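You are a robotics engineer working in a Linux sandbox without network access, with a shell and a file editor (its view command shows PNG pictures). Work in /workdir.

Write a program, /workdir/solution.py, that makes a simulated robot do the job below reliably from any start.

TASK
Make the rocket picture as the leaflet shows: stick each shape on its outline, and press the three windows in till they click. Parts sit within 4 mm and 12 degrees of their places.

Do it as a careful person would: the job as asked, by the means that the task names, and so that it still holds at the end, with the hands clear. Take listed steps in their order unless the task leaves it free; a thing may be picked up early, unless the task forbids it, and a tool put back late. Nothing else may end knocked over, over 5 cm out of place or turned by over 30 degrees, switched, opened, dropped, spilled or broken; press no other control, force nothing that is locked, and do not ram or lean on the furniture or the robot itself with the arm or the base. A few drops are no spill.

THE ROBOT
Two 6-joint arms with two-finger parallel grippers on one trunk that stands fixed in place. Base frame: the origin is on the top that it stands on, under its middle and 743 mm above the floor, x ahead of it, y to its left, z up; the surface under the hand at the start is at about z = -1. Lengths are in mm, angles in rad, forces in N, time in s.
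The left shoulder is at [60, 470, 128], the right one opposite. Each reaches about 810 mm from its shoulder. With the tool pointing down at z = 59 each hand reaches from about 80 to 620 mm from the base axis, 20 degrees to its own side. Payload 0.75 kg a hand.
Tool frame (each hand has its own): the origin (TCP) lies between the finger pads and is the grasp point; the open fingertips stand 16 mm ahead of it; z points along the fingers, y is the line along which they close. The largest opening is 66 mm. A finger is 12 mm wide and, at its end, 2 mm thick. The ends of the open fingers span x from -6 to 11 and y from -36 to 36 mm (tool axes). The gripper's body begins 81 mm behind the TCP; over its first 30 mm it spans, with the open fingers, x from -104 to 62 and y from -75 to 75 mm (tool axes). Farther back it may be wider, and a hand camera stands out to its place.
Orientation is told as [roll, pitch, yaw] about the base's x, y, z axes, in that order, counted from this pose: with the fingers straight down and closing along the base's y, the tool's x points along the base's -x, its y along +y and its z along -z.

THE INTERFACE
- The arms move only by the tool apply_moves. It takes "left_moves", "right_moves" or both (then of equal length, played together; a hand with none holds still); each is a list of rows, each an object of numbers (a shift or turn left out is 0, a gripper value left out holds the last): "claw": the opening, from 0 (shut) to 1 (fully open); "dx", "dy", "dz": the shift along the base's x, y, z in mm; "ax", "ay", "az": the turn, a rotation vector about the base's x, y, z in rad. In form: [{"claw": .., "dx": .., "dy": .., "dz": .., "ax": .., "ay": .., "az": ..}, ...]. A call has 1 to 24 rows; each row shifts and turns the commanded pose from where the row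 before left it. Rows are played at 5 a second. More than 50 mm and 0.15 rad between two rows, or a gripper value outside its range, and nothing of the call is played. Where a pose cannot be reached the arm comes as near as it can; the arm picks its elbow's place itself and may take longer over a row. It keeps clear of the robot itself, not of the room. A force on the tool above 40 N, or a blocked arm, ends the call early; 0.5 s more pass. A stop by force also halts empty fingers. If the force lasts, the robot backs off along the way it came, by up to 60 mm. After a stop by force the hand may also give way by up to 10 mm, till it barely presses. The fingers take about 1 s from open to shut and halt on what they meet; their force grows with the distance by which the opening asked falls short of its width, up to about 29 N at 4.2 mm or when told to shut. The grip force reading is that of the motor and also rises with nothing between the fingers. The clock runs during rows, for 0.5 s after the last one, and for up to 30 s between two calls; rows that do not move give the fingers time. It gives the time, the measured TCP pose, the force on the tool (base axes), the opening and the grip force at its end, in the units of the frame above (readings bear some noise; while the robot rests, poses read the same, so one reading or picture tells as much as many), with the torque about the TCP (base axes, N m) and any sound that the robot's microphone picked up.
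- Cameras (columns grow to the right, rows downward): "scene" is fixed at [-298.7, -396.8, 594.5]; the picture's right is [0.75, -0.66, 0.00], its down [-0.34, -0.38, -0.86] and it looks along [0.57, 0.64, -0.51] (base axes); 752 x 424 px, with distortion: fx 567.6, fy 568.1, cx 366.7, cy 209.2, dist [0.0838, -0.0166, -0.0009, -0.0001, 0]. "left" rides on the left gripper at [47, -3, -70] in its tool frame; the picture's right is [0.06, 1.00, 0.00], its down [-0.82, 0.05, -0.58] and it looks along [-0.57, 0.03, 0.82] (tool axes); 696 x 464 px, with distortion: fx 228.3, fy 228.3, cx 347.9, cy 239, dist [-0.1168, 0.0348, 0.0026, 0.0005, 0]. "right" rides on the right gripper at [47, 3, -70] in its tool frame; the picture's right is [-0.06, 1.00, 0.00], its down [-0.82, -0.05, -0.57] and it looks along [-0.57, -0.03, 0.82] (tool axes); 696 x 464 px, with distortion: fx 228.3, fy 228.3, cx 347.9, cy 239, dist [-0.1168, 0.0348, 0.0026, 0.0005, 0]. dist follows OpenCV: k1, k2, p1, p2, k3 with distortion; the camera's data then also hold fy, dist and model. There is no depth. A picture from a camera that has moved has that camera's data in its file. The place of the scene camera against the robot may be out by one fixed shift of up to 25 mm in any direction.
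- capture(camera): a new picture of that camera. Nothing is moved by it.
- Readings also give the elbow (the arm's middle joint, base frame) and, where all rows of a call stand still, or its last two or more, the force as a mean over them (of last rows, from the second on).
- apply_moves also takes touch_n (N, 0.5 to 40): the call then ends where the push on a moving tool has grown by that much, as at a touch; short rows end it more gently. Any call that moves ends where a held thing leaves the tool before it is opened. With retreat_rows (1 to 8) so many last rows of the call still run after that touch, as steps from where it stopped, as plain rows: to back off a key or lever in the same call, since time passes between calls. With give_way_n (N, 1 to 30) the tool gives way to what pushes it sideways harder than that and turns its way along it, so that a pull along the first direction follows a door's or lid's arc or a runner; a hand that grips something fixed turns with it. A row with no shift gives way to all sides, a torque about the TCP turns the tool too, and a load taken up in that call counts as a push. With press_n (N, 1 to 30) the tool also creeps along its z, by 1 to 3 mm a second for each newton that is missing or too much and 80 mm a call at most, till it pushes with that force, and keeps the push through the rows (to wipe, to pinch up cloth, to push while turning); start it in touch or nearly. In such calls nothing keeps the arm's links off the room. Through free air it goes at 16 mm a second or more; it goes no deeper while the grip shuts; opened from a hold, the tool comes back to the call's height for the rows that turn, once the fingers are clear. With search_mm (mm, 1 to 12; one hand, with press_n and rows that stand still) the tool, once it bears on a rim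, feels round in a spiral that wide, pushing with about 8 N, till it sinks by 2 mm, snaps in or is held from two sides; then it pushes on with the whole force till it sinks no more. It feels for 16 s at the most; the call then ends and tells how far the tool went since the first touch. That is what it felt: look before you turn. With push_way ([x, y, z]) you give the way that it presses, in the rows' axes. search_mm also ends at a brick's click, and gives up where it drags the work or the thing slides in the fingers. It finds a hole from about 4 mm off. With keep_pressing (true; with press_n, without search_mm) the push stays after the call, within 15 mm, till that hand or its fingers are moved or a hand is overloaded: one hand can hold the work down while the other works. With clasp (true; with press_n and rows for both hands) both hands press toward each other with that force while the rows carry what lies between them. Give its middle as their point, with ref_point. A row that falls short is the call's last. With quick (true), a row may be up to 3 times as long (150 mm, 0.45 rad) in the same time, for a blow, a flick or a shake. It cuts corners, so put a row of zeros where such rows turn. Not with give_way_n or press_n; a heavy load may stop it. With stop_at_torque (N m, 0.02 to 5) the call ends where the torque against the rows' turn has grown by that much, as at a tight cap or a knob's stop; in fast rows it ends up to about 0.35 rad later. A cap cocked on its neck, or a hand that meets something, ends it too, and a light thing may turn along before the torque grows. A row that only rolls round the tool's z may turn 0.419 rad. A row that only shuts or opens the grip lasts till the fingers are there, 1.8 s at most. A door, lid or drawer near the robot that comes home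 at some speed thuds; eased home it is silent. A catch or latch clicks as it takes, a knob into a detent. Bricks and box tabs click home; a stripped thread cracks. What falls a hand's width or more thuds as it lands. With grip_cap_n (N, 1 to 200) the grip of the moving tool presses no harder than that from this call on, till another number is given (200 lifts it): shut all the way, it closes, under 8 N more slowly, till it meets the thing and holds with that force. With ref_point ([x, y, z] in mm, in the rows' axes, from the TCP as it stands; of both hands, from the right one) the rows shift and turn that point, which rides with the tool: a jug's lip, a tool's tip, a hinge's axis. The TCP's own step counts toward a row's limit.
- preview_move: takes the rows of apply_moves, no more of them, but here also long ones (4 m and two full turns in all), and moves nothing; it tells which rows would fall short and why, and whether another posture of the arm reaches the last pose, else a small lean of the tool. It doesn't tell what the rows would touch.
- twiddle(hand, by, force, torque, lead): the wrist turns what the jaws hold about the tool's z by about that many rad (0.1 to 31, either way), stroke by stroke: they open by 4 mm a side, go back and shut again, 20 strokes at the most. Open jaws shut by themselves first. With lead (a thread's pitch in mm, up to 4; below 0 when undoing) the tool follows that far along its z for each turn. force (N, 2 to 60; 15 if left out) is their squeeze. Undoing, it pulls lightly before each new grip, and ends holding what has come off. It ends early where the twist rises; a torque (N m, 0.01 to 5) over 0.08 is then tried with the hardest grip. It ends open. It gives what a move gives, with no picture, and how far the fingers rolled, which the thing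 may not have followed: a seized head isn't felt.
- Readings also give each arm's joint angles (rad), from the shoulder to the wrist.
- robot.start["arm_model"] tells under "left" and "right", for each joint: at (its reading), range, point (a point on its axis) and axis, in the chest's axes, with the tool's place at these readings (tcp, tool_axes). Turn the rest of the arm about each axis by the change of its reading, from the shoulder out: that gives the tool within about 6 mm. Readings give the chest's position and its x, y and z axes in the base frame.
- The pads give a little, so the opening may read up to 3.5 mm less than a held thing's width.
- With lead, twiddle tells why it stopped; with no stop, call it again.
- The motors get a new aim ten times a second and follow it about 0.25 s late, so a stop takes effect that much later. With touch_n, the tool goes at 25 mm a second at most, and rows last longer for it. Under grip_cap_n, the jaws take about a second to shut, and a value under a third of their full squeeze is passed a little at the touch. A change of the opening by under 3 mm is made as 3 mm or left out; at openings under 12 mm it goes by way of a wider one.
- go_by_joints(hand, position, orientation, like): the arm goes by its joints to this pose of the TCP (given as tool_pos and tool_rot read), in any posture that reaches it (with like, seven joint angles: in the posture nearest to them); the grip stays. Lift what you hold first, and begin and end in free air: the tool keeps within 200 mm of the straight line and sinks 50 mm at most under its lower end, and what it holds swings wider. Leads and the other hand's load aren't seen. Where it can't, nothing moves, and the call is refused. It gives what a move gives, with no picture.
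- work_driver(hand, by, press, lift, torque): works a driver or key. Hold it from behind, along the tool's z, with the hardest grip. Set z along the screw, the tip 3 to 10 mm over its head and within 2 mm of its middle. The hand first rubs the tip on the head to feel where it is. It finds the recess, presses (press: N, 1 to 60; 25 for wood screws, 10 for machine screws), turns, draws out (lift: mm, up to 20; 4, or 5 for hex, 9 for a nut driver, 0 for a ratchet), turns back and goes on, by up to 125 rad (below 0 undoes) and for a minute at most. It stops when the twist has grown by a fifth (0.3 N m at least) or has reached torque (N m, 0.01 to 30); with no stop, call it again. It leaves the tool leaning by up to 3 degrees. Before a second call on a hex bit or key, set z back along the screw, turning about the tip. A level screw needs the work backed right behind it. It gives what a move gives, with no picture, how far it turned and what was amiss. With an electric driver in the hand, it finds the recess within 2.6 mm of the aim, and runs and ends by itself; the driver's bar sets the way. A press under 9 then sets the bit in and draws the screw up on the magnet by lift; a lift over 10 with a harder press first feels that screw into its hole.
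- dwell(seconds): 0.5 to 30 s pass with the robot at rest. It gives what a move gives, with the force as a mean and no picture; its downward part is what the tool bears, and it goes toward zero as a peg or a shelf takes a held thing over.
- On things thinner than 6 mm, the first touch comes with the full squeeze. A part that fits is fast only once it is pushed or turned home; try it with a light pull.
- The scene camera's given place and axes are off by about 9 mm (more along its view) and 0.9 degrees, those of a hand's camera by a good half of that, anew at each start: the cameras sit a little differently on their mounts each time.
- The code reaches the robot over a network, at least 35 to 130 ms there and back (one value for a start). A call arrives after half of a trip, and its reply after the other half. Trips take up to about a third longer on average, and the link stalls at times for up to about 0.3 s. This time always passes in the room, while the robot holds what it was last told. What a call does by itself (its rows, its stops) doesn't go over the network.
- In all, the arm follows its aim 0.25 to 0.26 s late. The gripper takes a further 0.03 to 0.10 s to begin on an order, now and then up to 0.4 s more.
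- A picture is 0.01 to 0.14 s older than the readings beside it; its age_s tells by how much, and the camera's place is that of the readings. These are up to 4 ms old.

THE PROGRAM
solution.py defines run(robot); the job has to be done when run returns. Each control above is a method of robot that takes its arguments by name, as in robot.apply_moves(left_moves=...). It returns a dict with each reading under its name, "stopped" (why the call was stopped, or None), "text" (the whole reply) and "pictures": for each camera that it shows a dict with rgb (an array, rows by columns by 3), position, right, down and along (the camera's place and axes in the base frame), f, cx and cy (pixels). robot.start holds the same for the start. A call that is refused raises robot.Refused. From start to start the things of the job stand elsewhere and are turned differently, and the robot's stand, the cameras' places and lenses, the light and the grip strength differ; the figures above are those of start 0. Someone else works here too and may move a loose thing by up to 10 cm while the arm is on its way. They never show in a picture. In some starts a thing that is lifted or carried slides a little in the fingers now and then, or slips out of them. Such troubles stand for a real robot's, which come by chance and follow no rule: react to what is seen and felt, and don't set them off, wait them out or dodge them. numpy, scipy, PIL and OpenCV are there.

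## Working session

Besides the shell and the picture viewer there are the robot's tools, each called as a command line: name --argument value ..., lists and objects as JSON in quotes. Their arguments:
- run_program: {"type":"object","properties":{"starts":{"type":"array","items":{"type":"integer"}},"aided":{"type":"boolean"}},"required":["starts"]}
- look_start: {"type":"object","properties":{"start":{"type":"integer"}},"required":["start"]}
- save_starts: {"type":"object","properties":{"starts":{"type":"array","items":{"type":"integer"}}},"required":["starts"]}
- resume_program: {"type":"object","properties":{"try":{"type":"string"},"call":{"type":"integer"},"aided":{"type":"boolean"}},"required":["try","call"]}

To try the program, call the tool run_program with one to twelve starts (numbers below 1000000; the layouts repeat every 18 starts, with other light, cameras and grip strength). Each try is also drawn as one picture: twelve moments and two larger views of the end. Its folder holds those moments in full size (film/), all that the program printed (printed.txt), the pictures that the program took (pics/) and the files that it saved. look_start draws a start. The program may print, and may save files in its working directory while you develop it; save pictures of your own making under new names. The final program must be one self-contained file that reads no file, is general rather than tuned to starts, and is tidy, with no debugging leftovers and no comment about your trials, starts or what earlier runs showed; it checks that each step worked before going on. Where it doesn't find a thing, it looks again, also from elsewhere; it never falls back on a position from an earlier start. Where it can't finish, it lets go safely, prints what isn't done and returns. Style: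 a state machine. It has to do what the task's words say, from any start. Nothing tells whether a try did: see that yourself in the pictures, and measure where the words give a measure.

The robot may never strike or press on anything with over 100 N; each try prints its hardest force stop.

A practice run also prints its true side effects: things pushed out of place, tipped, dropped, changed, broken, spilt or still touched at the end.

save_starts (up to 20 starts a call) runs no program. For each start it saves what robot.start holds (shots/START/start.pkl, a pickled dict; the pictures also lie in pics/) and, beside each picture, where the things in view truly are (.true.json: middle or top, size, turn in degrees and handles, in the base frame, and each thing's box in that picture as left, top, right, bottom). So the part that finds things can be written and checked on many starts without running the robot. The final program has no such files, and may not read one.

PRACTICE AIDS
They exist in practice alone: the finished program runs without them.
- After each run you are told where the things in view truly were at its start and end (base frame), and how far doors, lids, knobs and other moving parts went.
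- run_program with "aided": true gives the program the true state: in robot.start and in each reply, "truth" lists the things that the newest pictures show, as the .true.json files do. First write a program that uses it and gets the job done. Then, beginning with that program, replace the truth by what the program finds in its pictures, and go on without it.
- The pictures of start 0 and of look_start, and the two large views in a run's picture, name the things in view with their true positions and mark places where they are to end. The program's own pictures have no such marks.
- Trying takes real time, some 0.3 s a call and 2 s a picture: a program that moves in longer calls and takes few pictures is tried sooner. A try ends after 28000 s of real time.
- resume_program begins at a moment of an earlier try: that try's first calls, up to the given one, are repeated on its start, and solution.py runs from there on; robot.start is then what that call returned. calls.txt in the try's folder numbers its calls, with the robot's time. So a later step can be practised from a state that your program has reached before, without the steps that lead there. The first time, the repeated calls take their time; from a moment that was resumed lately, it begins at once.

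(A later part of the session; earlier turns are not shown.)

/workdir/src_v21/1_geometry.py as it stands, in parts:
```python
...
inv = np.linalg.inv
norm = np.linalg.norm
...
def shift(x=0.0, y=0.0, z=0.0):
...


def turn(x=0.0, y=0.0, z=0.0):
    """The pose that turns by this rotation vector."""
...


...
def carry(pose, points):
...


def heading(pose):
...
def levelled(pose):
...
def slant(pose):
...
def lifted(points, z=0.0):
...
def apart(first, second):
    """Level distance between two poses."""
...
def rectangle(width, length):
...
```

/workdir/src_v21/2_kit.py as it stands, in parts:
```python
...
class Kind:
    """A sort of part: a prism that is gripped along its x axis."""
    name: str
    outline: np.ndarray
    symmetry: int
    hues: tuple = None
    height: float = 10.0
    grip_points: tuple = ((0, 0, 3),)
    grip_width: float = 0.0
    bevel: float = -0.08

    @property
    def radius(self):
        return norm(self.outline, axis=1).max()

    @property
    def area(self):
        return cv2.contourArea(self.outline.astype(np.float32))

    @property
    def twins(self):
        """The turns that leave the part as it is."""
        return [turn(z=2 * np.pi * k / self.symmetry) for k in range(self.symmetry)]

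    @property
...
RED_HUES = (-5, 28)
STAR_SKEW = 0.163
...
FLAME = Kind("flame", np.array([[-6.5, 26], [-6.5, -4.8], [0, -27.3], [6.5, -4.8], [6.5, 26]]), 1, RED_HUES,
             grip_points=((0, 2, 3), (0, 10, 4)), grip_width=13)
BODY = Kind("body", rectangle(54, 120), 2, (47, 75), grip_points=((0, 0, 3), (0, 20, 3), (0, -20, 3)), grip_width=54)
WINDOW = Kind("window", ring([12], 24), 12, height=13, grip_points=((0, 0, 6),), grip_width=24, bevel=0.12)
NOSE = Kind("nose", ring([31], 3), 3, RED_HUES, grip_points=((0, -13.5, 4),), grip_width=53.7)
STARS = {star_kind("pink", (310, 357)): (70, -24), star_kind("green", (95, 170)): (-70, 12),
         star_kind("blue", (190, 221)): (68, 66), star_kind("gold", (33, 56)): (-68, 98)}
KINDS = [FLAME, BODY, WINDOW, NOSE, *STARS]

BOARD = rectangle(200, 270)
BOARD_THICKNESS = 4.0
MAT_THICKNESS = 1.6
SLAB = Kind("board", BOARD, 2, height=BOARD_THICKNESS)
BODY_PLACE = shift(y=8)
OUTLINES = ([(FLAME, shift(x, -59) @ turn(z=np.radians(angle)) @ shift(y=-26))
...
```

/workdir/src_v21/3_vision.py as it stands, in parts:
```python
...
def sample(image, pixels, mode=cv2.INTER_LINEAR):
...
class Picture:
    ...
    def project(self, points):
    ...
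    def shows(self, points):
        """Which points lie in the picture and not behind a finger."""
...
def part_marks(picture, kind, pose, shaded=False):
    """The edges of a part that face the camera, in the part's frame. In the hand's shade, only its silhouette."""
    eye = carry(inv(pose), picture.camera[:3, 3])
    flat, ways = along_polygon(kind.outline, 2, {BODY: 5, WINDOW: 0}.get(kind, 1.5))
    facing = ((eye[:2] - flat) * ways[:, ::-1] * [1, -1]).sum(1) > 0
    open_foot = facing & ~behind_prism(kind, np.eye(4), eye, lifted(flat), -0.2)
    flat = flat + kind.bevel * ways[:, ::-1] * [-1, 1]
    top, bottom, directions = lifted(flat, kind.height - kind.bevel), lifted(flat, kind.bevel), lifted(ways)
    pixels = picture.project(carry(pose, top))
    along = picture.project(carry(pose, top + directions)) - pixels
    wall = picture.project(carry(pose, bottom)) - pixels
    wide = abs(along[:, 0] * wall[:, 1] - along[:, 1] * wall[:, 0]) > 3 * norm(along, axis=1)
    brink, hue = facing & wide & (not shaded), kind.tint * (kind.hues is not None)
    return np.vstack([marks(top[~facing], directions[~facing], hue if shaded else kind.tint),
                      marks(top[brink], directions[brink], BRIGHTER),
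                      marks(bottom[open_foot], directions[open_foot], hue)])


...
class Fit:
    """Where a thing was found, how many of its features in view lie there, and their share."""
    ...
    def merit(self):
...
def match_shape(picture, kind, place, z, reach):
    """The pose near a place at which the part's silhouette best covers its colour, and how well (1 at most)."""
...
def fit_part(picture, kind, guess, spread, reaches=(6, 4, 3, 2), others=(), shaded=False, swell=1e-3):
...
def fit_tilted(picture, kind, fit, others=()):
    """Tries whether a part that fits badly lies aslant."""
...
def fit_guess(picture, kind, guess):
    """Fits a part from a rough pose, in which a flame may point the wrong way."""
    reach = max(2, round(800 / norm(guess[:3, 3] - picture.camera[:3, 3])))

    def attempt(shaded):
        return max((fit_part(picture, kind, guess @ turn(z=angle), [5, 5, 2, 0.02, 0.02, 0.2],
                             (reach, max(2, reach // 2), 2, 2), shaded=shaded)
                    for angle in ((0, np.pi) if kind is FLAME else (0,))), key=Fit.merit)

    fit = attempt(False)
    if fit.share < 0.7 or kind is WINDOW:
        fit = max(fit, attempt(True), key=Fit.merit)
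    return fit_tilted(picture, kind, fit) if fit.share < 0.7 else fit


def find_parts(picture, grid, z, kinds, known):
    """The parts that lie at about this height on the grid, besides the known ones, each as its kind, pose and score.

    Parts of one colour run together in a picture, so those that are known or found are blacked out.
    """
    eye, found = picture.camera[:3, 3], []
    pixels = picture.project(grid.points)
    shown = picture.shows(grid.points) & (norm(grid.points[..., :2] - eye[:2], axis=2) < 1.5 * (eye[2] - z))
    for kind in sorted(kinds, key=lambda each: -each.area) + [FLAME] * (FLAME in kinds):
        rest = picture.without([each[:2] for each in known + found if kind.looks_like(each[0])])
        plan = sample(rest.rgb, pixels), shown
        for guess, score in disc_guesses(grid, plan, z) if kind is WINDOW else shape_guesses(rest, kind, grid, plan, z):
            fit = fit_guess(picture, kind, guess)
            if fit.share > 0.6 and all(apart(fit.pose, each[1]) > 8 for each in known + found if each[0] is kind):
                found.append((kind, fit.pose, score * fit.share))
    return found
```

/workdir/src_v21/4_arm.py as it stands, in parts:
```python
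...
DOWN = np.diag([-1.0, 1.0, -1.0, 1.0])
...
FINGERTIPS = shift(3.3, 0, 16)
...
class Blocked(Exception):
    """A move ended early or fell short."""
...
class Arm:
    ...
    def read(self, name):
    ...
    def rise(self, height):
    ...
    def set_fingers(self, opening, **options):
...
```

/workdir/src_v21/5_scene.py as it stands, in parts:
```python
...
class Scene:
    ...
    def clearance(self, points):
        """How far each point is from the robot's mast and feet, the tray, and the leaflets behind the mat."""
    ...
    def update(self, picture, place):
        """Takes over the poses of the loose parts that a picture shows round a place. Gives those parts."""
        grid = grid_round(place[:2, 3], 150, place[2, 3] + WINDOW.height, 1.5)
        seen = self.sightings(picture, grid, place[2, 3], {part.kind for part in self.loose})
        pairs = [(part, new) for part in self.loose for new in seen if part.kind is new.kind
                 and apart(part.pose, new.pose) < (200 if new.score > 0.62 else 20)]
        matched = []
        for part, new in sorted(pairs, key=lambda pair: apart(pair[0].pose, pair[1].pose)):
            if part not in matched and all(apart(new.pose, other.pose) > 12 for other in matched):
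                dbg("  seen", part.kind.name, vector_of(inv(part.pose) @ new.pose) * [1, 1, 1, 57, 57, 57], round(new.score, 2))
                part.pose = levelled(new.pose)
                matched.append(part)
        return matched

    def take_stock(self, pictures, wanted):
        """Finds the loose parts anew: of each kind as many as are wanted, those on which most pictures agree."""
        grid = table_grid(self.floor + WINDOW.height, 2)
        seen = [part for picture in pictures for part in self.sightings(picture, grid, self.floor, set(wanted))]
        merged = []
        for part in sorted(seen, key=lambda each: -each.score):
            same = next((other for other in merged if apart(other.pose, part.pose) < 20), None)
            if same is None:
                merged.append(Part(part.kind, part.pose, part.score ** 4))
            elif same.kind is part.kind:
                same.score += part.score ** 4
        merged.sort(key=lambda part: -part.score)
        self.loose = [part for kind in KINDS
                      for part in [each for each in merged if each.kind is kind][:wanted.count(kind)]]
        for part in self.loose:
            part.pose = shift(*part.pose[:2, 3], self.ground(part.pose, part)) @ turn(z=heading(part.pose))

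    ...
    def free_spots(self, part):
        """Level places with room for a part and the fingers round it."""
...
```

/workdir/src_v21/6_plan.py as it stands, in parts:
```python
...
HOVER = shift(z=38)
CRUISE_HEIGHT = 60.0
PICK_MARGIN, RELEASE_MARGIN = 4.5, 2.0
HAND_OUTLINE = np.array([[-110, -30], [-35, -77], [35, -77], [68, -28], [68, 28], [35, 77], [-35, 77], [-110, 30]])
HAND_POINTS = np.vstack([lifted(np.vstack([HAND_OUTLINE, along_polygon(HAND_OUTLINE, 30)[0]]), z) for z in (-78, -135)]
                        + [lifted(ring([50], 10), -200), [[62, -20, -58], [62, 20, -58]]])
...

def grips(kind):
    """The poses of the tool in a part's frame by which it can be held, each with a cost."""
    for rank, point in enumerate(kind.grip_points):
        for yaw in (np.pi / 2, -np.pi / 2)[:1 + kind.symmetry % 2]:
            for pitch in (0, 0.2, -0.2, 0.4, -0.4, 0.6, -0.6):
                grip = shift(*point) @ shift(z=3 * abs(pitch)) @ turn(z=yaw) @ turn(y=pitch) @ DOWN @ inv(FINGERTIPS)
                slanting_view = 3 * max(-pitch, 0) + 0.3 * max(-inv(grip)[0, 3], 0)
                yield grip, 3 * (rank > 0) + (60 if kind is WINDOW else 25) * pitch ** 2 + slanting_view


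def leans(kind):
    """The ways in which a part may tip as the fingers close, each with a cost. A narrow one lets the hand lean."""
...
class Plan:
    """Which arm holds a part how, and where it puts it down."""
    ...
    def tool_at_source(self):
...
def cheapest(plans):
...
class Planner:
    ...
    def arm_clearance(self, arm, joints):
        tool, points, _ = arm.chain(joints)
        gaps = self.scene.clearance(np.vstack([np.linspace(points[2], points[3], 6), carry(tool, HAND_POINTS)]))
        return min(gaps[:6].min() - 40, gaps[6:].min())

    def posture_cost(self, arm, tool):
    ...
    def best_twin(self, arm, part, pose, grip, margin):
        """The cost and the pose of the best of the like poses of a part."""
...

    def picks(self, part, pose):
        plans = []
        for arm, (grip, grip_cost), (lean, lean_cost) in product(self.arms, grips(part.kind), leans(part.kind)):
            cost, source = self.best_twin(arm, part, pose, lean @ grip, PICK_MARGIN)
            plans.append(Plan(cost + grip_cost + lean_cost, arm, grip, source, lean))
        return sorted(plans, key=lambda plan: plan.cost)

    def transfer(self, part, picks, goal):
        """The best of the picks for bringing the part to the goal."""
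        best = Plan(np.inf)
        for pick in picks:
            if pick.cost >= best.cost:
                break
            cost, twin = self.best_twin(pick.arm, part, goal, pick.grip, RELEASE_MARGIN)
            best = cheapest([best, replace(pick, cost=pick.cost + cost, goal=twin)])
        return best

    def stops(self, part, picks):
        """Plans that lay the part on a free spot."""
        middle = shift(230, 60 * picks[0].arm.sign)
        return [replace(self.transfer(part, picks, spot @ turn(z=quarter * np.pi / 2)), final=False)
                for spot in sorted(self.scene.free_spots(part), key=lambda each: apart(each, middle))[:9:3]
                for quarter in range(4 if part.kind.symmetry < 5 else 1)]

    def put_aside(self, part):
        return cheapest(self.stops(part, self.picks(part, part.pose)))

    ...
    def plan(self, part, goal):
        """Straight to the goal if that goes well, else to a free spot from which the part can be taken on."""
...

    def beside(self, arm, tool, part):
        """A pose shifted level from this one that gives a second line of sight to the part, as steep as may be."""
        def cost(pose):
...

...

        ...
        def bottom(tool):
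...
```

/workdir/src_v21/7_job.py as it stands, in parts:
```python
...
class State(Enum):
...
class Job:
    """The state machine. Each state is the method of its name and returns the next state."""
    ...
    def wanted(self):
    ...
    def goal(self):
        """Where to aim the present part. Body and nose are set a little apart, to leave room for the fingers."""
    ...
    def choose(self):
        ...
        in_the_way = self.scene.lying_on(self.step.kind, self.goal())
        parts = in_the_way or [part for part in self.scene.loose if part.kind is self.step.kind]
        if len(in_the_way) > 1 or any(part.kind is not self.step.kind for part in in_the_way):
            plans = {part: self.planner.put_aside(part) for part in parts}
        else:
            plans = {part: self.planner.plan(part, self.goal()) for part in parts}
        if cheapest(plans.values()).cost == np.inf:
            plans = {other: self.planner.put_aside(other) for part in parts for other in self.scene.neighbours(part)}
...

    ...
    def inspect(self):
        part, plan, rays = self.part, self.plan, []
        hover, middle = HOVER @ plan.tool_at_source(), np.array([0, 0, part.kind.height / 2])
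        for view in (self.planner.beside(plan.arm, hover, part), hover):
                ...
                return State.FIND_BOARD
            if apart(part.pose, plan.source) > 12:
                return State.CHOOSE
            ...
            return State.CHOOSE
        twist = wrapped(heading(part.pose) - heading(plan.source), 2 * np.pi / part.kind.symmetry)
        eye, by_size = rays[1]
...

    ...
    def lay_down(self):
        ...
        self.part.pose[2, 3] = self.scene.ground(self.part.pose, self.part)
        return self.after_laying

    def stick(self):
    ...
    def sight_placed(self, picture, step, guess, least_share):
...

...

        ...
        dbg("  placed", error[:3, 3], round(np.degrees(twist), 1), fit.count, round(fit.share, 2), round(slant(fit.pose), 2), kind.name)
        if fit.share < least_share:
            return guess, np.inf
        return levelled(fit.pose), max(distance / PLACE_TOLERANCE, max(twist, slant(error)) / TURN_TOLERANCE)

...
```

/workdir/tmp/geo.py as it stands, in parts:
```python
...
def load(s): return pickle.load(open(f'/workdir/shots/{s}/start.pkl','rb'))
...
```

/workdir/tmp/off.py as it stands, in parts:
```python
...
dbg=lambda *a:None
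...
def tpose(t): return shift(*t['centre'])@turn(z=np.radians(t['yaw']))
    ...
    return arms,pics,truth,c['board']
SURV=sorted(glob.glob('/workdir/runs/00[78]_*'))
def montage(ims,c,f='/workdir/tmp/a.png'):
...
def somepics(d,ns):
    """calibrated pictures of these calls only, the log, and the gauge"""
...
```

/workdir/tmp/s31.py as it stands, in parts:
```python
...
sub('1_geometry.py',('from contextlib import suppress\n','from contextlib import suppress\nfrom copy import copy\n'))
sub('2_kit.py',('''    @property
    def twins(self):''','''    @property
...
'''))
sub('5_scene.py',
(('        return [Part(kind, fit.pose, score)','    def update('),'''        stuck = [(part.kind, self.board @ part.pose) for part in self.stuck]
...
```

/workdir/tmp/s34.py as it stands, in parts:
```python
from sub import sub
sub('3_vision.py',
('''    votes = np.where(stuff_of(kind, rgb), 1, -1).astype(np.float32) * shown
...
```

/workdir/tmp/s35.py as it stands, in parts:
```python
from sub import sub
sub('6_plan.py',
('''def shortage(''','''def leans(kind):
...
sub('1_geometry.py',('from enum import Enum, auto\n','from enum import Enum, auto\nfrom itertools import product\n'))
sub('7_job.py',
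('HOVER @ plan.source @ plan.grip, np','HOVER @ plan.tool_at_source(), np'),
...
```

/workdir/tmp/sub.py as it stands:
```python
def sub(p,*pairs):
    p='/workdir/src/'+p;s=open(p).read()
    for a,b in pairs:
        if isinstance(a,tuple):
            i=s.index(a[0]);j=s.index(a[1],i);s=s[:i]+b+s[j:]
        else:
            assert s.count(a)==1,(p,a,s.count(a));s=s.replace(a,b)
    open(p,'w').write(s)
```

```bash
cd /workdir && cat > tmp/q52.py <<'E'
from off import *
import sys
SIDE=Kind("flame",rectangle(52,10),2,RED_HUES,height=13,grip_width=53)
out=[]
for d in sys.argv[1:]:
    d='/workdir/runs/'+d
    P,log,G=somepics(d,range(0,470 if '1001' in d else 170))
    for l in log:
        if l['n'] not in P: continue
        p=P[l['n']];eye=p.camera[:3,3]
        for t in l['r']['truth']:
            if not t['name'].startswith('fl'): continue
            c=carry(G,np.array(t['centre']))
            if not p.shows(c[None])[0] or norm(c[:2]-eye[:2])>1.4*(eye[2]-c[2]): continue
            if min(norm(np.subtract(u['centre'],t['centre'])) if u is not t and u['name'].startswith('fl') else 99 for u in l['r']['truth'])<34: continue
            g,s=match_shape(p,FLAME,c[:2],c[2]-5,16)
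            a=fit_guess(p,FLAME,g);b=fit_guess(p,SIDE,g@turn(z=np.pi/2))
            spot=carry(a.pose,np.array([[0,0,10.]]));rgb=sample(p.rgb,p.project(spot)[None])[0,0]
            out.append((d[-8:],l['n'],t['tilt'],norm(eye-c),norm(c[:2]-eye[:2])/(eye[2]-c[2]),s,a.share,a.merit(),slant(a.pose),b.share,b.merit(),slant(b.pose),rgb.min()/rgb.max(),rgb.max()))
pickle.dump(out,open('/workdir/tmp/q52.pkl','wb'))
for o in out:
    if 45<o[2]<135: print(o[1],np.array(o[3:]))
E
cd tmp && time timeout 560 python q52.py 032_start1001 032_start1007 032_start1008 030_start40 030_start43 030_start44 030_start45 030_start47 029_start37 029_start39 029_start41 029_start42| head -50
```

```text
133 [332.92   0.51   0.85   0.6    0.48   0.     0.82   0.68   0.2    0.32 218.81]
136 [220.16   0.16   0.87   0.51   0.32   0.     0.71   0.56   0.     0.29 213.13]
160 [157.88   0.54   0.75   0.48   0.24   0.     0.54   0.37   0.     0.3  216.15]
162 [332.5    0.52   0.86   0.6    0.46   0.     0.64   0.44   0.     0.32 220.05]
164 [228.25   0.33   0.81   0.43   0.14   0.     0.84   0.71   0.     0.27 205.84]
166 [335.05   0.24   0.88   0.7    0.44   0.     0.89   0.79   0.     0.28 198.77]
175 [315.16   0.35   0.75   0.51   0.27   0.     0.73   0.55   0.     0.41 230.52]
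191 [376.61   0.77   0.86   0.89   0.75   0.     0.68   0.53   0.     0.33 236.75]
195 [254.33   0.85   0.67   0.34   0.07   0.     0.57   0.35   0.01   0.34 238.78]
203 [136.4    0.36   0.79   0.72   0.58   0.27   0.65   0.45   0.01   0.3  225.37]
205 [129.28   0.35   0.77   0.38   0.27   0.     0.8    0.66   0.     0.24 167.55]
210 [334.4    0.53   0.86   0.6    0.44   0.     0.8    0.66   0.19   0.33 230.03]
212 [211.78   0.03   0.83   0.45   0.16   0.     0.93   0.8    0.     0.27 189.31]
222 [335.41   0.52   0.86   0.53   0.4    0.     0.61   0.39   0.     0.37 213.01]
224 [228.1    0.33   0.8    0.53   0.24   0.     0.86   0.72   0.     0.28 196.32]
227 [339.01   0.27   0.78   0.53   0.28   0.     0.93   0.82   0.     0.38 245.95]
232 [394.06   0.81   0.84   0.74   0.49   0.     0.64   0.42   0.     0.39 222.95]
234 [354.43   0.65   0.66   0.79   0.5    0.     0.73   0.54   0.     0.43 244.86]
238 [250.98   0.72   0.81   0.47   0.29   0.     0.57   0.36   0.     0.38 245.84]
248 [371.31   0.69   0.77   0.79   0.6    0.     0.69   0.51   0.     0.33 250.74]
254 [216.03   0.56   0.43   0.76   0.69   0.     0.75   0.71   0.     0.32 232.88]
262 [134.6    0.33   0.88   0.72   0.52   0.19   0.62   0.37   0.     0.35 229.35]
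265 [334.12   0.51   0.85   0.6    0.49   0.     0.8    0.66   0.2    0.31 227.81]
267 [212.97   0.03   0.83   0.49   0.23   0.     0.93   0.79   0.     0.27 201.97]
269 [322.63   0.03   0.84   0.6    0.28   0.     0.93   0.82   0.     0.34 244.34]
272 [137.29   0.39   0.89   0.47   0.25   0.     0.7    0.44   0.     0.33 234.92]
275 [332.8    0.52   0.86   0.6    0.43   0.     0.62   0.44   0.     0.33 241.88]
277 [212.53   0.05   0.82   0.43   0.26   0.     0.93   0.79   0.     0.29 204.53]
284 [154.29   0.48   0.72   0.4    0.19   0.     0.48   0.25   0.     0.3  219.68]
291 [334.74   0.53   0.87   0.62   0.45   0.     0.64   0.43   0.     0.31 217.27]
293 [227.55   0.33   0.81   0.55   0.28   0.     0.82   0.7    0.     0.28 201.97]
296 [339.06   0.27   0.79   0.57   0.32   0.     0.91   0.84   0.     0.37 234.57]
301 [386.71   0.77   0.89   0.7    0.44   0.     0.67   0.5    0.     0.41 245.49]
303 [352.2    0.63   0.47   0.83   0.62   0.     0.47   0.28   0.     0.41 245.52]
307 [245.54   0.67   0.83   0.53   0.25   0.     0.58   0.4    0.     0.39 239.76]
317 [374.43   0.71   0.8    0.77   0.54   0.     0.68   0.52   0.     0.33 232.29]
323 [215.93   0.55   0.55   0.66   0.58   0.     0.76   0.67   0.     0.33 230.82]
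332 [132.85   0.28   0.76   0.4    0.23   0.     0.65   0.47   0.01   0.33 238.48]
334 [129.65   0.43   0.76   0.38   0.12   0.     0.68   0.55   0.01   0.26 177.04]
340 [333.94   0.52   0.86   0.62   0.46   0.     0.64   0.44   0.     0.32 228.99]
342 [209.88   0.04   0.83   0.47   0.18   0.     0.91   0.78   0.     0.27 206.08]
344 [321.28   0.03   0.83   0.58   0.3    0.     0.93   0.85   0.     0.34 242.58]
348 [136.93   0.41   0.88   0.49   0.17   0.     0.66   0.43   0.     0.37 244.25]
350 [333.82   0.52   0.86   0.62   0.48   0.     0.64   0.46   0.     0.31 218.03]
352 [213.31   0.04   0.83   0.47   0.21   0.     0.93   0.79   0.     0.29 203.72]
354 [323.75   0.03   0.86   0.58   0.32   0.     0.93   0.85   0.     0.33 241.84]
359 [333.08   0.43   0.87   0.66   0.36   0.     0.76   0.6    0.     0.41 246.29]
361 [310.34   0.31   0.57   0.8    0.55   0.     0.86   0.78   0.13   0.34 231.53]
375 [446.26   1.06   0.5    0.94   0.81   0.     0.91   0.78   0.     0.33 245.27]
377 [402.05   0.91   0.84   0.92   0.74   0.     0.7    0.54   0.     0.34 249.64]
real	1m28.154s
user	1m24.146s
sys	0m1.893s
```

```bash
cd /workdir/tmp && python - <<'E'
from sub import sub
sub('2_kit.py',('''    bevel: float = -0.08

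''','''    bevel: float = -0.08

    @property
    def upright(self):
        """The same part, lying the right way up."""
        return next(kind for kind in KINDS if kind.name == self.name)

'''),
('''KINDS = [FLAME, BODY, WINDOW, NOSE, *STARS]
''','''KINDS = [FLAME, BODY, WINDOW, NOSE, *STARS]

# A flame that has fallen may lie on its side or its back. It is then held by its ends, with its tip along x.
LENGTHWISE = turn(z=-np.pi / 2)
FLAME_ON_BACK = replace(FLAME, outline=FLAME.outline @ LENGTHWISE[:2, :2], grip_points=((0, 0, 3),), grip_width=52)
FLAME_ON_SIDE = replace(FLAME_ON_BACK, outline=rectangle(52, FLAME.height), height=FLAME.grip_width)
'''))
sub('3_vision.py',('''    pixels = picture.project(carry(pose, top))
    along = picture.project(carry(pose, top + directions)) - pixels
''','''    if kind is FLAME_ON_SIDE:
        bottom[:, 2] = np.interp(-flat[:, 0], FLAME.outline[2:4, 1], (kind.height / 2, 0))
        top[:, 2] -= bottom[:, 2]
    pixels = picture.project(carry(pose, top))
    along = picture.project(carry(pose, top + directions)) - pixels
'''),
('if kind is FLAME else (0,))), key=Fit.merit)','if kind.symmetry == 1 else (0,))), key=Fit.merit)'))
E
sed -i 's/^SIDE=.*/SIDE=FLAME_ON_SIDE/; /^for o in out/,$d' q52.py; cat > q53.py <<'E'
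import pickle,numpy as np
np.set_printoptions(precision=2,suppress=True,linewidth=200)
O=pickle.load(open('q52.pkl','rb'));A=np.array([o[1:] for o in O])
side=(A[:,1]>45)&(A[:,1]<135);back=A[:,1]>135;up=A[:,1]<45
for nm,near in (('near',A[:,2]<170),('mid',(A[:,2]>=170)&(A[:,2]<260)),('far',A[:,2]>=260)):
  for k,m in (('up',up),('side',side),('back',back)):
    B=A[m&near&(np.maximum(A[:,5],A[:,8])>.6)];q=lambda v:np.percentile(v,[0,3,50,97,100])
    if len(B): print(nm,k,len(B),(m&near).sum(),'dmerit',q(B[:,9]-B[:,6]),'dshare',q(B[:,8]-B[:,5]),'pale',q(B[:,11]))
print(A[side&(A[:,2]<170)])
print([(O[i][0],A[i]) for i in np.where(up&(A[:,2]<260)&(A[:,9]-A[:,6]>0.08)&(A[:,8]>.6))[0]])
E
timeout 560 python q52.py 032_start1001 032_start1007 032_start1008 030_start40 030_start43 030_start44 030_start45 030_start47 029_start37 029_start39 029_start41 029_start42; python q53.py
```

```text
near up 196 197 dmerit [-0.96 -0.9  -0.65 -0.22  0.08] dshare [-0.7  -0.66 -0.55 -0.19  0.06] pale [0.14 0.21 0.27 0.46 0.49]
near side 13 13 dmerit [-0.04 -0.02  0.32  0.79  0.83] dshare [-0.03 -0.03  0.29  0.61  0.62] pale [0.23 0.23 0.3  0.36 0.37]
near back 8 8 dmerit [-0.91 -0.87 -0.69 -0.59 -0.57] dshare [-0.66 -0.65 -0.57 -0.52 -0.51] pale [0.79 0.79 0.86 0.96 0.97]
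mid up 34 35 dmerit [-0.82 -0.79 -0.58 -0.03  0.02] dshare [-0.62 -0.61 -0.47  0.02  0.06] pale [0.26 0.28 0.31 0.45 0.51]
mid side 17 18 dmerit [0.16 0.16 0.54 0.67 0.69] dshare [0.1  0.12 0.44 0.5  0.5 ] pale [0.27 0.27 0.29 0.38 0.39]
mid back 2 2 dmerit [-0.84 -0.83 -0.74 -0.64 -0.63] dshare [-0.61 -0.6  -0.55 -0.5  -0.5 ] pale [0.91 0.91 0.91 0.92 0.92]
far up 202 204 dmerit [-0.81 -0.72 -0.26  0.15  0.3 ] dshare [-0.64 -0.54 -0.2   0.09  0.2 ] pale [0.25 0.29 0.37 0.52 0.55]
far side 36 36 dmerit [-0.31 -0.04  0.06  0.59  0.62] dshare [-0.34 -0.09  0.05  0.4   0.43] pale [0.28 0.31 0.33 0.41 0.43]
far back 4 4 dmerit [-0.79 -0.77 -0.39 -0.18 -0.18] dshare [-0.53 -0.52 -0.3  -0.14 -0.13] pale [0.84 0.85 0.92 0.98 0.99]
[[160.    88.   157.88   0.54   0.75   0.48   0.24   0.     0.84   0.73   0.25   0.3  216.15]
 [203.    88.   136.4    0.36   0.79   0.72   0.58   0.27   0.71   0.61   0.01   0.3  225.37]
 [205.    88.   129.28   0.35   0.77   0.38   0.27   0.     0.84   0.71   0.     0.24 167.55]
 [262.    88.   134.6    0.33   0.88   0.72   0.52   0.19   0.75   0.55   0.01   0.35 229.35]
 [272.    88.   137.29   0.39   0.89   0.47   0.25   0.     0.77   0.51   0.01   0.33 234.92]
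 [284.    88.   154.29   0.48   0.72   0.4    0.19   0.     0.61   0.42   0.01   0.3  219.68]
 [332.    88.   132.85   0.28   0.76   0.4    0.23   0.     0.7    0.56   0.01   0.33 238.48]
 [334.    88.   129.65   0.43   0.76   0.38   0.12   0.     1.     0.95   0.26   0.26 177.04]
 [348.    88.   136.93   0.41   0.88   0.49   0.17   0.     0.73   0.51   0.01   0.37 244.25]
 [389.    88.   139.26   0.4    0.82   0.72   0.6    0.26   0.7    0.6    0.     0.28 205.08]
 [391.    88.   127.76   0.38   0.77   0.4    0.27   0.     0.75   0.59   0.01   0.23 150.84]
 [445.    88.   138.78   0.36   0.85   0.74   0.56   0.23   0.7    0.52   0.01   0.33 241.87]
 [447.    88.   130.98   0.41   0.8    0.36   0.12   0.     0.93   0.84   0.23   0.24 162.73]]
[('_start44', array([143.  ,   0.  , 139.2 ,   0.67,   0.87,   0.73,   0.55,   0.  ,   0.79,   0.63,   0.  ,   0.32, 240.61]))]
```

```bash
cd /workdir/tmp && python - <<'E'
from sub import sub
sub('3_vision.py',('''    return fit_tilted(picture, kind, fit) if fit.share < 0.7 else fit

''','''    return fit_tilted(picture, kind, fit) if fit.share < 0.78 else fit


def shows_glue(picture, kind, pose):
    """Whether a shape lies on its back, with its pale dot of glue on top."""
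    middle = carry(pose, np.array([[0, 0, kind.height]]))
    colour = sample(picture.rgb, picture.project(middle)[None])
    return kind.hues is not None and picture.shows(middle)[0] and colour.min() > max(0.72 * colour.max(), 80)


def flame_lie(picture, guess, flat):
    """Tells which way up a flame lies, from its fit as a flat one. Gives its kind and its fit as that."""
    on_side = fit_guess(picture, FLAME_ON_SIDE, guess @ LENGTHWISE) if flat.share < 0.85 else flat
    if on_side.merit() > flat.merit() + 0.15:
        return FLAME_ON_SIDE, on_side
    if shows_glue(picture, FLAME, flat.pose):
        return FLAME_ON_BACK, replace(flat, pose=flat.pose @ LENGTHWISE)
    return FLAME, flat

'''),
(('''            fit = fit_guess(picture, kind, guess)
            if fit.share > 0.6''','    return found'),'''            lie, fit = kind, fit_guess(picture, kind, guess)
            if kind is FLAME:
                lie, fit = flame_lie(picture, guess, fit)
            new = all(apart(fit.pose, each[1]) > 8 for each in known + found if each[0].upright is kind)
            if new and fit.share > 0.6:
                found.append((lie, fit.pose, score * fit.share))
'''))
sub('5_scene.py',('{part.kind for part in self.loose}','{part.kind.upright for part in self.loose}'),
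('if part.kind is new.kind\n','if part.kind.upright is new.kind.upright\n'),
('part.pose = levelled(new.pose)','part.kind, part.pose = new.kind, levelled(new.pose)'),
('''dbg("  seen", part.kind.name,''','''dbg("  seen", part.kind.name + {FLAME_ON_BACK: " BACK", FLAME_ON_SIDE: " SIDE"}.get(new.kind, ""),'''),
('same.kind is part.kind:','same.kind.upright is part.kind.upright:'),
('''        self.loose = [part for kind in KINDS
                      for part in [each for each in merged if each.kind is kind][:wanted.count(kind)]]
''','''        self.loose = [part for kind in KINDS
                      for part in [each for each in merged if each.kind.upright is kind][:wanted.count(kind)]]
'''))
sub('6_plan.py',('CRUISE_HEIGHT = 60.0\n','CRUISE_HEIGHT = 60.0\nROLL = turn(x=-1.2)\n'),
('''def grips(kind):
    """The poses of the tool in a part's frame by which it can be held, each with a cost."""''','''def grips(kind, lift):
    """The poses of the tool in a part's frame by which it can be held, that much above its grip points, with costs."""'''),
('''                grip = shift(*point) @ shift(z=3 * abs(pitch)) @ turn(z=yaw) @ turn(y=pitch) @ DOWN @ inv(FINGERTIPS)
''','''                tips = shift(*point) @ shift(z=lift + 3 * abs(pitch))
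                grip = tips @ turn(z=yaw) @ turn(y=pitch) @ DOWN @ inv(FINGERTIPS)
'''),
('yield grip, 3 * (rank > 0) +','yield grip, 3 * (rank > 0) + 3 * lift +'),
('''        gaps = self.scene.clearance(np.vstack([np.linspace(points[2], points[3], 6), carry(tool, HAND_POINTS)]))
        return min(gaps[:6].min() - 40, gaps[6:].min())''','''        hand = carry(tool, HAND_POINTS)
        gaps = self.scene.clearance(np.vstack([np.linspace(points[2], points[3], 6), hand]))
        return min(gaps[:6].min() - 40, gaps[6:].min(), hand[:, 2].min() - self.scene.floor - 8)'''),
(('    def picks(self','    def transfer'),'''    def picks(self, part, pose):
        """The ways to take a part, best first. Where there is no easy one, the fingers may also stay higher."""
        plans = []
        for lift in (0, 2.5):
            for arm, (grip, extra), (lean, lean_cost) in product(self.arms, grips(part.kind, lift), leans(part.kind)):
                cost, source = self.best_twin(arm, part, pose, lean @ grip, PICK_MARGIN)
                plans.append(Plan(cost + extra + lean_cost, arm, grip, source, lean))
            if cheapest(plans).cost < 9:
                break
        return sorted(plans, key=lambda plan: plan.cost)

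'''),
(('    def stops(self','    def put_aside'),'''    def spots(self, part, side):
        """Some free poses for a part, toward one side of the table (-1 to 1)."""
        middle = shift(230, 60 * side)
        return [spot @ turn(z=quarter * np.pi / 2)
                for spot in sorted(self.scene.free_spots(part), key=lambda each: apart(each, middle))[:9:3]
                for quarter in range(4 if part.kind.symmetry < 5 else 1)]

    def stops(self, part, picks):
        """Plans that lay the part on a free spot."""
        return [replace(self.transfer(part, picks, spot), final=False) for spot in self.spots(part, picks[0].arm.sign)]

'''),
('''    def beside(self''','''    def roll(self, part):
        """Sets a flame that lies wrong down on one long edge, tipped so far that it falls on its next face."""
        tipped = shift(z=np.hypot(FLAME.grip_width, FLAME.height) / 2) @ ROLL @ shift(z=-part.kind.height / 2)
        return replace(cheapest(self.plan(part, spot @ tipped) for spot in self.spots(part, 0)[:4]), final=False)

    def beside(self'''))
sub('7_job.py',('''if part.kind is self.step.kind]
''','''if part.kind.upright is self.step.kind]
'''),
('''any(part.kind is not self.step.kind for part in in_the_way)''','''any(part.kind.upright is not self.step.kind for part in in_the_way)'''),
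('''            plans = {part: self.planner.plan(part, self.goal()) for part in parts}
''','''            plans = ({part: self.planner.plan(part, self.goal()) for part in parts if part.kind is self.step.kind}
                     or {part: self.planner.roll(part) for part in parts})
'''),
('''        part, plan, rays = self.part, self.plan, []
        hover, middle = HOVER @ plan.tool_at_source(), np.array([0, 0, part.kind.height / 2])''','''        part, kind, plan, rays = self.part, self.part.kind, self.plan, []
        hover, middle = HOVER @ plan.tool_at_source(), np.array([0, 0, kind.height / 2])'''),
('if apart(part.pose, plan.source) > 12:','if apart(part.pose, plan.source) > 12 or part.kind is not kind:'),
('''heading(plan.source), 2 * np.pi / part.kind.symmetry)''','''heading(plan.source), 2 * np.pi / kind.symmetry)'''),
('''        return self.after_laying
''','''        return self.after_laying if self.part.kind in KINDS else State.LOOK_ROUND
'''),
('''        if fit.share < least_share:
''','''        if fit.share < least_share or shows_glue(picture, kind, fit.pose):
'''))
E
cat > q54.py <<'E'
from off import *
import sys,re
# paleness at the middle of placed shapes
out={}
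for d in sorted(glob.glob('/workdir/runs/029*')+glob.glob('/workdir/runs/03[02]*')):
    ns=[int(m) for m in re.findall(r'\[(\d+)\]\s+placed',open(d+'/dbg.txt').read())]
    try: P,log,G=somepics(d,ns)
    except Exception: continue
    for l in log:
        if l['n'] not in P: continue
        p=P[l['n']]
        for t in l['r'].get('truth',[]):
            if t['name'][0] not in 'fsnr' or t['tilt']>30: continue
            c=carry(G,np.array([t['centre']])+[0,0,5])
            if p.shows(c)[0] and norm(c-p.camera[:3,3])<200:
                rgb=sample(p.rgb,p.project(c)[None])[0,0]
                if rgb.min()>80: out.setdefault(t['name'][:5],[]).append((round(float(rgb.min()/rgb.max()),2),d[-10:],l['n']))
for k,v in out.items(): print(k,len(v),sorted(v)[-4:])
E
timeout 300 python q54.py; cat mkres.py
```

```text
star  147 [(0.65, '29_start39', 305), (0.67, '29_start39', 393), (0.67, '30_start40', 423), (0.72, '30_start40', 416)]
flame 199 [(0.57, '29_start39', 227), (0.57, '32_start46', 174), (0.58, '29_start39', 227), (0.61, '32_start46', 110)]
rocke 172 [(0.98, '30_start44', 462), (0.98, '30_start44', 466), (0.98, '30_start44', 482), (1.0, '30_start40', 408)]
nose  34 [(0.44, '30_start40', 299), (0.45, '_start1008', 564), (0.48, '30_start40', 387), (0.48, '30_start40', 427)]
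"""mkres.py rundir > prelude for resumed experiments: resumed_job(robot) gives a calibrated Job"""
import sys;import off;off.NMAX=60
from off import *
d=sys.argv[1];arms,pics,truth,board=calibrated(d);A=list(arms.values());sc=Scene(board,pics[:14],A)
L=lambda a:'np.array(%r)'%(np.asarray(a).round(6).tolist(),)
print('\ndef resumed_job(robot):')
print("    for s in ('left','right'): robot.start.setdefault('pictures',{})[s]=robot.capture(camera=s)['pictures'][s]")
print("    robot.start['arm_model']=%r"%(A[0].robot.start['arm_model'],))
print("    robot.start.update({k:v for k,v in robot.dwell(seconds=0.5).items() if k!='pictures'})")
print("    job=Job(robot)")
for i,a in enumerate(A): print(f"    a=job.arms[{i}];a.mount={L(a.mount)};a.drawn_mount={L(a.drawn_mount)};a.zero={L(a.zero)};a.gains={L(a.gains)}.astype(np.float32);a.anchor()")
print(f"    sc=job.scene=Scene.__new__(Scene);sc.board={L(board)};sc.floor={float(sc.floor)};sc.mat={L(sc.mat)};sc.ahead={L(sc.ahead)};sc.loose=[];sc.stuck=[];sc.windows=[]")
print("    sc.blocks=["+','.join(f'({L(p)},{i},{t})' for p,i,t in sc.blocks)+"]")
print(f"    job.planner=Planner(sc,job.arms);job.G={L(gauge(truth,board))}")
print("    return job")
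print("def tpose(t): return shift(*t['centre'])@turn(z=np.radians(t['yaw']))")
```

```bash
cd /workdir/tmp && python - <<'E'
from sub import sub
sub('3_vision.py',(('def shows_glue','def flame_lie'),'''def shows_glue(picture, kind, pose):
    """Whether a small shape lies on its back, so that it has a pale dot of glue in its middle."""
    spots = carry(pose, lifted(np.vstack([[0, 0], 0.7 * kind.outline]), kind.height))
    spots = spots[np.r_[True, norm(kind.outline, axis=1) > 15] & picture.shows(spots) & picture.shows(spots[:1])]
    if kind in (BODY, WINDOW) or len(spots) < 3:
        return False
    _, saturation, value = cv2.cvtColor(sample(picture.rgb, picture.project(spots)[None]), cv2.COLOR_RGB2HSV)[0].T
    return saturation[0] < 0.45 * np.median(saturation[1:]) and value[0] > 0.6 * np.median(value[1:])


'''))
E
cat > q54.py <<'E'
from off import *
import sys,re,collections
out=collections.Counter()
for d in sorted(glob.glob('/workdir/runs/029*')+glob.glob('/workdir/runs/03[02]*')):
    ns=[int(m) for m in re.findall(r'\[(\d+)\]\s+(?:placed|seen flame)',open(d+'/dbg.txt').read())]
    try: P,log,G=somepics(d,ns)
    except Exception: continue
    for l in log:
        if l['n'] not in P: continue
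        p=P[l['n']]
        for t in l['r'].get('truth',[]):
            k={'fl':FLAME,'st':KINDS[4],'no':NOSE}.get(t['name'][:2])
            if k is None or 30<t['tilt']<150: continue
            pose=G@tpose(t)@shift(0,{'st':-1.81,'no':-7.75}.get(t['name'][:2],0),-5)@turn(z=-STAR_SKEW*(k is KINDS[4])+np.pi*(t['tilt']>90))
            if p.shows(pose[None,:3,3])[0] and norm(pose[:3,3]-p.camera[:3,3])<230:
                f=max((fit_part(p,q,pose,[3,3,1,.01,.01,.1]) for q in (KINDS[4:] if k is KINDS[4] else [k])),key=lambda f:f.share)
                if f.share>.55:
                    g=bool(shows_glue(p,k,f.pose));out[k.name,t['tilt']>90,g]+=1
                    if g!=(t['tilt']>90): print(d,l['n'],t['name'],g)
print(out)
E
timeout 500 python q54.py
cat > e28.py <<'E'

# each flame is first dropped with the hand rolled, so that it tumbles
_travel = Job.travel
def _t(self, arm, goal, opening=None):
    if self.held is not None and self.step.tries == 1 and self.part.kind is FLAME and self.plan.final:
        spot = self.planner.spots(self.part, arm.sign)[int(_rng.integers(12))]
        opts = [(shift(*spot[:2, 3], 45) @ turn(z=yaw) @ turn(x=r) @ DOWN, 3 * _rng.random()) for yaw in np.arange(-3, 3, .3) for r in (-.75, .75)]
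        tool = min(opts, key=lambda o: self.planner.posture_cost(arm, o[0]) + o[1])[0]
        _travel(self, arm, shift(z=_rng.random() * 20) @ tool); arm.set_fingers(66); arm.rise(20); arm.set_fingers(0)
        raise Blocked("forced drop")
    return _travel(self, arm, goal, opening)
Job.travel = _t
_init = Job.__init__
def _i(self, robot):
    global _rng
    _init(self, robot); _rng = np.random.default_rng(int(abs(robot.start['left_tool_pos'][0]) * 10))
Job.__init__ = _i
_choose = Job.choose
def _c(self):
    return State.WITHDRAW if all(s.part for s in self.steps[:4]) else _choose(self)
Job.choose = _c
MOST_MISHAPS = 40
E
cd ..; ./build.sh tmp/e28.py
```

```text
/workdir/runs/032_start1007 304 flame shape False
/workdir/runs/032_start1008 639 flame shape False
Counter({('flame', False, False): 821, ('pink star', False, False): 438, ('nose', False, False): 150, ('flame', True, True): 32, ('flame', True, False): 2})
```

run_program --starts '[0,1,2,3]' --aided true

```text
start 0: the program ran to its end; ended at 463 s after 209 calls; force stops 0; side effects: none; picture: runs/033_start0/film.png
truly, at the start (base frame, mm): picture board middle [360.0, 184.0, 1.0], turned -94.0 degrees; rocket body middle [367.0, 362.0, 4.0], turned -60.0 degrees; nose cone middle [455.0, -9.0, 4.0], turned -115.0 degrees; flame shape middle [189.0, 193.0, 2.0], turned 14.0 degrees; flame shape middle [266.0, 408.0, 4.0], turned -37.0 degrees; flame shape middle [193.0, -18.0, 4.0], turned 127.0 degrees; flame shape middle [90.0, 27.0, 2.0], turned -136.0 degrees; star shape middle [335.0, -48.0, 4.0], turned 81.0 degrees; star shape middle [458.0, 561.0, 2.0], turned -80.0 degrees; star shape middle [82.0, 127.0, 2.0], turned 25.0 degrees; star shape middle [486.0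, 411.0, 4.0], turned 127.0 degrees; window disc middle [394.0, -105.0, 5.0], turned 16.0 degrees; window disc middle [339.0, -164.0, 4.0], turned 89.0 degrees; window disc middle [315.0, 45.0, 5.0], turned 25.0 degrees; letter tile middle [322.0, -217.0, 24.0], turned -94.0 degrees; letter tile middle [237.0, -211.0, 24.0], turned -94.0 degrees
truly, at the end (base frame, mm): picture board middle [360.0, 185.0, 1.0], turned -94.0 degrees; rocket body middle [367.0, 362.0, 4.0], turned -60.0 degrees; nose cone middle [455.0, -9.0, 4.0], turned -115.0 degrees; flame shape middle [275.0, 177.0, 8.0], turned -85.0 degrees; flame shape middle [281.0, 231.0, 8.0], turned -121.0 degrees; flame shape middle [276.0, 204.0, 8.0], turned -103.0 degrees; flame shape middle [275.0, 150.0, 8.0], turned -66.0 degrees; star shape middle [335.0, -48.0, 4.0], turned 81.0 degrees; star shape middle [458.0, 561.0, 2.0], turned -80.0 degrees; star shape middle [82.0, 127.0, 2.0], turned 25.0 degrees; star shape middle [486.0, 411.0, 4.0], turned 127.0 degrees; window disc middle [394.0, -105.0, 5.0], turned 16.0 degrees; window disc middle [339.0, -164.0, 4.0], turned 89.0 degrees; window disc middle [315.0, 45.0, 5.0], turned 25.0 degrees; letter tile middle [313.0, -341.0, 24.0], turned -94.0 degrees; letter stand middle [303.0, -554.0, 36.0], turned -94.0 degrees
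Stopped in CARRY: forced drop
Stopped in CARRY: forced drop
Stopped in CARRY: forced drop
Not done: body, window, window, window, nose, pink star, green star, blue star, gold star
JUDGE 4/13 r177.6/34!! n184.8/21!! f0.6/0 f0.2/0 f0.6/0 f0.6/1 s165.2/31!! s314.8/14!! s248.6/25!! s168.0/5!! w287.0/4!! w349.6/3!! w142.9/4!!

start 1: the program ran to its end; ended at 726 s after 302 calls; force stops 0; side effects: none; picture: runs/033_start1/film.png
truly, at the start (base frame, mm): picture board middle [356.0, 1.0, -3.0], turned -96.0 degrees; rocket body middle [248.0, 293.0, 0.0], turned -125.0 degrees; nose cone middle [428.0, -254.0, 0.0], turned 138.0 degrees; flame shape middle [473.0, 174.0, 0.0], turned -13.0 degrees; flame shape middle [62.0, 94.0, -2.0], turned 102.0 degrees; flame shape middle [299.0, -323.0, -1.0], turned 14.0 degrees; flame shape middle [324.0, -162.0, 0.0], turned 160.0 degrees; star shape middle [289.0, -240.0, 0.0], turned -92.0 degrees; star shape middle [146.0, 37.0, -2.0], turned -26.0 degrees; star shape middle [379.0, -166.0, 0.0], turned -139.0 degrees; star shape middle [350.0, 145.0, 0.0], turned 84.0 degrees; window disc middle [234.0, -158.0, 1.0], turned -167.0 degrees; window disc middle [155.0, -30.0, 0.0], turned -83.0 degrees; window disc middle [435.0, -168.0, 1.0], turned -27.0 degrees; leaflet middle [624.0, -44.0, 126.0], turned -94.0 degrees; letter tile middle [301.0, -398.0, 20.0], turned -96.0 degrees
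truly, at the end (base frame, mm): picture board middle [355.0, 3.0, -3.0], turned -97.0 degrees; rocket body middle [248.0, 293.0, 0.0], turned -125.0 degrees; nose cone middle [428.0, -254.0, 0.0], turned 138.0 degrees; flame shape middle [274.0, 26.0, 4.0], turned -106.0 degrees; flame shape middle [269.0, -2.0, 4.0], turned -87.0 degrees; flame shape middle [269.0, -27.0, 4.0], turned -69.0 degrees; flame shape middle [278.0, 52.0, 4.0], turned -123.0 degrees; star shape middle [289.0, -240.0, 0.0], turned -92.0 degrees; star shape middle [146.0, 37.0, -2.0], turned -26.0 degrees; star shape middle [379.0, -166.0, 0.0], turned -139.0 degrees; star shape middle [350.0, 145.0, 0.0], turned 84.0 degrees; window disc middle [234.0, -158.0, 1.0], turned -167.0 degrees; window disc middle [155.0, -30.0, 0.0], turned -83.0 degrees; window disc middle [435.0, -168.0, 1.0], turned -27.0 degrees; letter tile middle [294.0, -460.0, 20.0], turned -96.0 degrees; letter tile middle [301.0, -398.0, 20.0], turned -96.0 degrees
Stopped in CARRY: forced drop
Stopped in CARRY: forced drop
Not done: body, window, window, window, nose, pink star, green star, blue star, gold star
JUDGE 4/13 r312.9/28!! n240.9/5!! f1.6/0 f1.9/1 f0.5/1 f1.1/1 s179.9/5!! s203.2/1!! s98.3/30!! s77.5/35!! w188.2/4!! w174.1/3!! w168.9/4!!

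start 2: the program ran to its end; ended at 665 s after 273 calls; force stops 0; side effects: none; picture: runs/033_start2/film.png
truly, at the start (base frame, mm): picture board middle [347.0, 19.0, 0.0], turned -95.0 degrees; rocket body middle [361.0, 203.0, 3.0], turned -7.0 degrees; nose cone middle [349.0, -240.0, 3.0], turned 56.0 degrees; flame shape middle [499.0, 171.0, 3.0], turned 165.0 degrees; flame shape middle [362.0, 292.0, 3.0], turned -100.0 degrees; flame shape middle [167.0, 160.0, 2.0], turned 92.0 degrees; flame shape middle [71.0, -113.0, 2.0], turned -128.0 degrees; star shape middle [267.0, -156.0, 3.0], turned 134.0 degrees; star shape middle [160.0, 280.0, 2.0], turned -94.0 degrees; star shape middle [149.0, -131.0, 2.0], turned -178.0 degrees; star shape middle [472.0, 268.0, 3.0], turned -94.0 degrees; window disc middle [427.0, -159.0, 5.0], turned 94.0 degrees; window disc middle [191.0, -318.0, 3.0], turned 153.0 degrees; window disc middle [173.0, 89.0, 3.0], turned -79.0 degrees; leaflet middle [613.0, 5.0, 129.0], turned -96.0 degrees; letter tile middle [289.0, -387.0, 24.0], turned -96.0 degrees
truly, at the end (base frame, mm): picture board middle [346.0, 20.0, 0.0], turned -95.0 degrees; rocket body middle [361.0, 203.0, 3.0], turned -7.0 degrees; nose cone middle [349.0, -240.0, 3.0], turned 56.0 degrees; flame shape middle [267.0, 69.0, 7.0], turned -123.0 degrees; flame shape middle [261.0, -13.0, 7.0], turned -68.0 degrees; flame shape middle [263.0, 41.0, 7.0], turned -104.0 degrees; flame shape middle [261.0, 14.0, 7.0], turned -86.0 degrees; star shape middle [267.0, -156.0, 3.0], turned 134.0 degrees; star shape middle [160.0, 280.0, 2.0], turned -94.0 degrees; star shape middle [149.0, -131.0, 2.0], turned -178.0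 degrees; star shape middle [472.0, 268.0, 3.0], turned -94.0 degrees; window disc middle [427.0, -159.0, 5.0], turned 94.0 degrees; window disc middle [191.0, -318.0, 3.0], turned 153.0 degrees; window disc middle [149.0, 186.0, 3.0], turned -86.0 degrees; letter tile middle [370.0, -427.0, 24.0], turned -96.0 degrees; letter tile middle [283.0, -449.0, 24.0], turned -96.0 degrees
Stopped in CARRY: forced drop
Stopped in CARRY: forced drop
Stopped in CARRY: forced drop
Not done: body, window, window, window, nose, pink star, green star, blue star, gold star
JUDGE 4/13 r183.8/88!! n267.8/31!! f1.8/1 f0.4/0 f0.2/0 f0.6/0 s117.2/13!! s281.1/1!! s185.9/11!! s190.1/1!! w178.5/5!! w362.9/3!! w233.7/3!!

start 3: the program ran to its end; ended at 599 s after 251 calls; force stops 0; side effects: none; picture: runs/033_start3/film.png
truly, at the start (base frame, mm): picture board middle [253.0, 139.0, -4.0], turned -78.0 degrees; rocket body middle [283.0, 344.0, -1.0], turned -54.0 degrees; nose cone middle [355.0, -114.0, -1.0], turned 36.0 degrees; flame shape middle [285.0, 435.0, -1.0], turned 83.0 degrees; flame shape middle [147.0, 352.0, -1.0], turned 149.0 degrees; flame shape middle [150.0, -30.0, -1.0], turned 26.0 degrees; flame shape middle [19.0, 141.0, -3.0], turned 123.0 degrees; star shape middle [222.0, -224.0, -3.0], turned -77.0 degrees; star shape middle [39.0, 309.0, -3.0], turned -102.0 degrees; star shape middle [186.0, -147.0, -1.0], turned -118.0 degrees; star shape middle [197.0, 421.0, -1.0], turned 63.0 degrees; window disc middle [193.0, -8.0, 0.0], turned 161.0 degrees; window disc middle [387.0, -24.0, 0.0], turned -9.0 degrees; window disc middle [283.0, -15.0, 0.0], turned -172.0 degrees; letter tile middle [324.0, -258.0, 19.0], turned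 -78.0 degrees; letter tile middle [241.0, -275.0, 19.0], turned -78.0 degrees
truly, at the end (base frame, mm): picture board middle [253.0, 139.0, -4.0], turned -79.0 degrees; rocket body middle [283.0, 344.0, -1.0], turned -54.0 degrees; nose cone middle [355.0, -114.0, -1.0], turned 36.0 degrees; flame shape middle [173.0, 108.0, 3.0], turned -70.0 degrees; flame shape middle [163.0, 162.0, 3.0], turned -106.0 degrees; flame shape middle [180.0, 83.0, 3.0], turned -51.0 degrees; flame shape middle [166.0, 137.0, 3.0], turned -87.0 degrees; star shape middle [222.0, -224.0, -3.0], turned -77.0 degrees; star shape middle [39.0, 309.0, -3.0], turned -102.0 degrees; star shape middle [186.0, -147.0, -1.0], turned -118.0 degrees; star shape middle [197.0, 421.0, -1.0], turned 63.0 degrees; window disc middle [193.0, -8.0, 0.0], turned 161.0 degrees; window disc middle [387.0, -24.0, 0.0], turned -9.0 degrees; window disc middle [283.0, -15.0, 0.0], turned -172.0 degrees; letter tile middle [349.0, -380.0, 19.0], turned -78.0 degrees; letter tile middle [266.0, -397.0, 19.0], turned -78.0 degrees
Stopped in CARRY: forced drop
Stopped in CARRY: forced drop
Stopped in CARRY: forced drop
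Not done: body, window, window, window, nose, pink star, green star, blue star, gold star
JUDGE 4/13 r204.7/25!! n276.5/5!! f1.6/0 f1.9/0 f0.8/1 f1.5/1 s291.0/2!! s236.1/23!! s219.8/33!! s216.7/2!! w144.5/4!! w193.4/4!! w157.1/4!!
```

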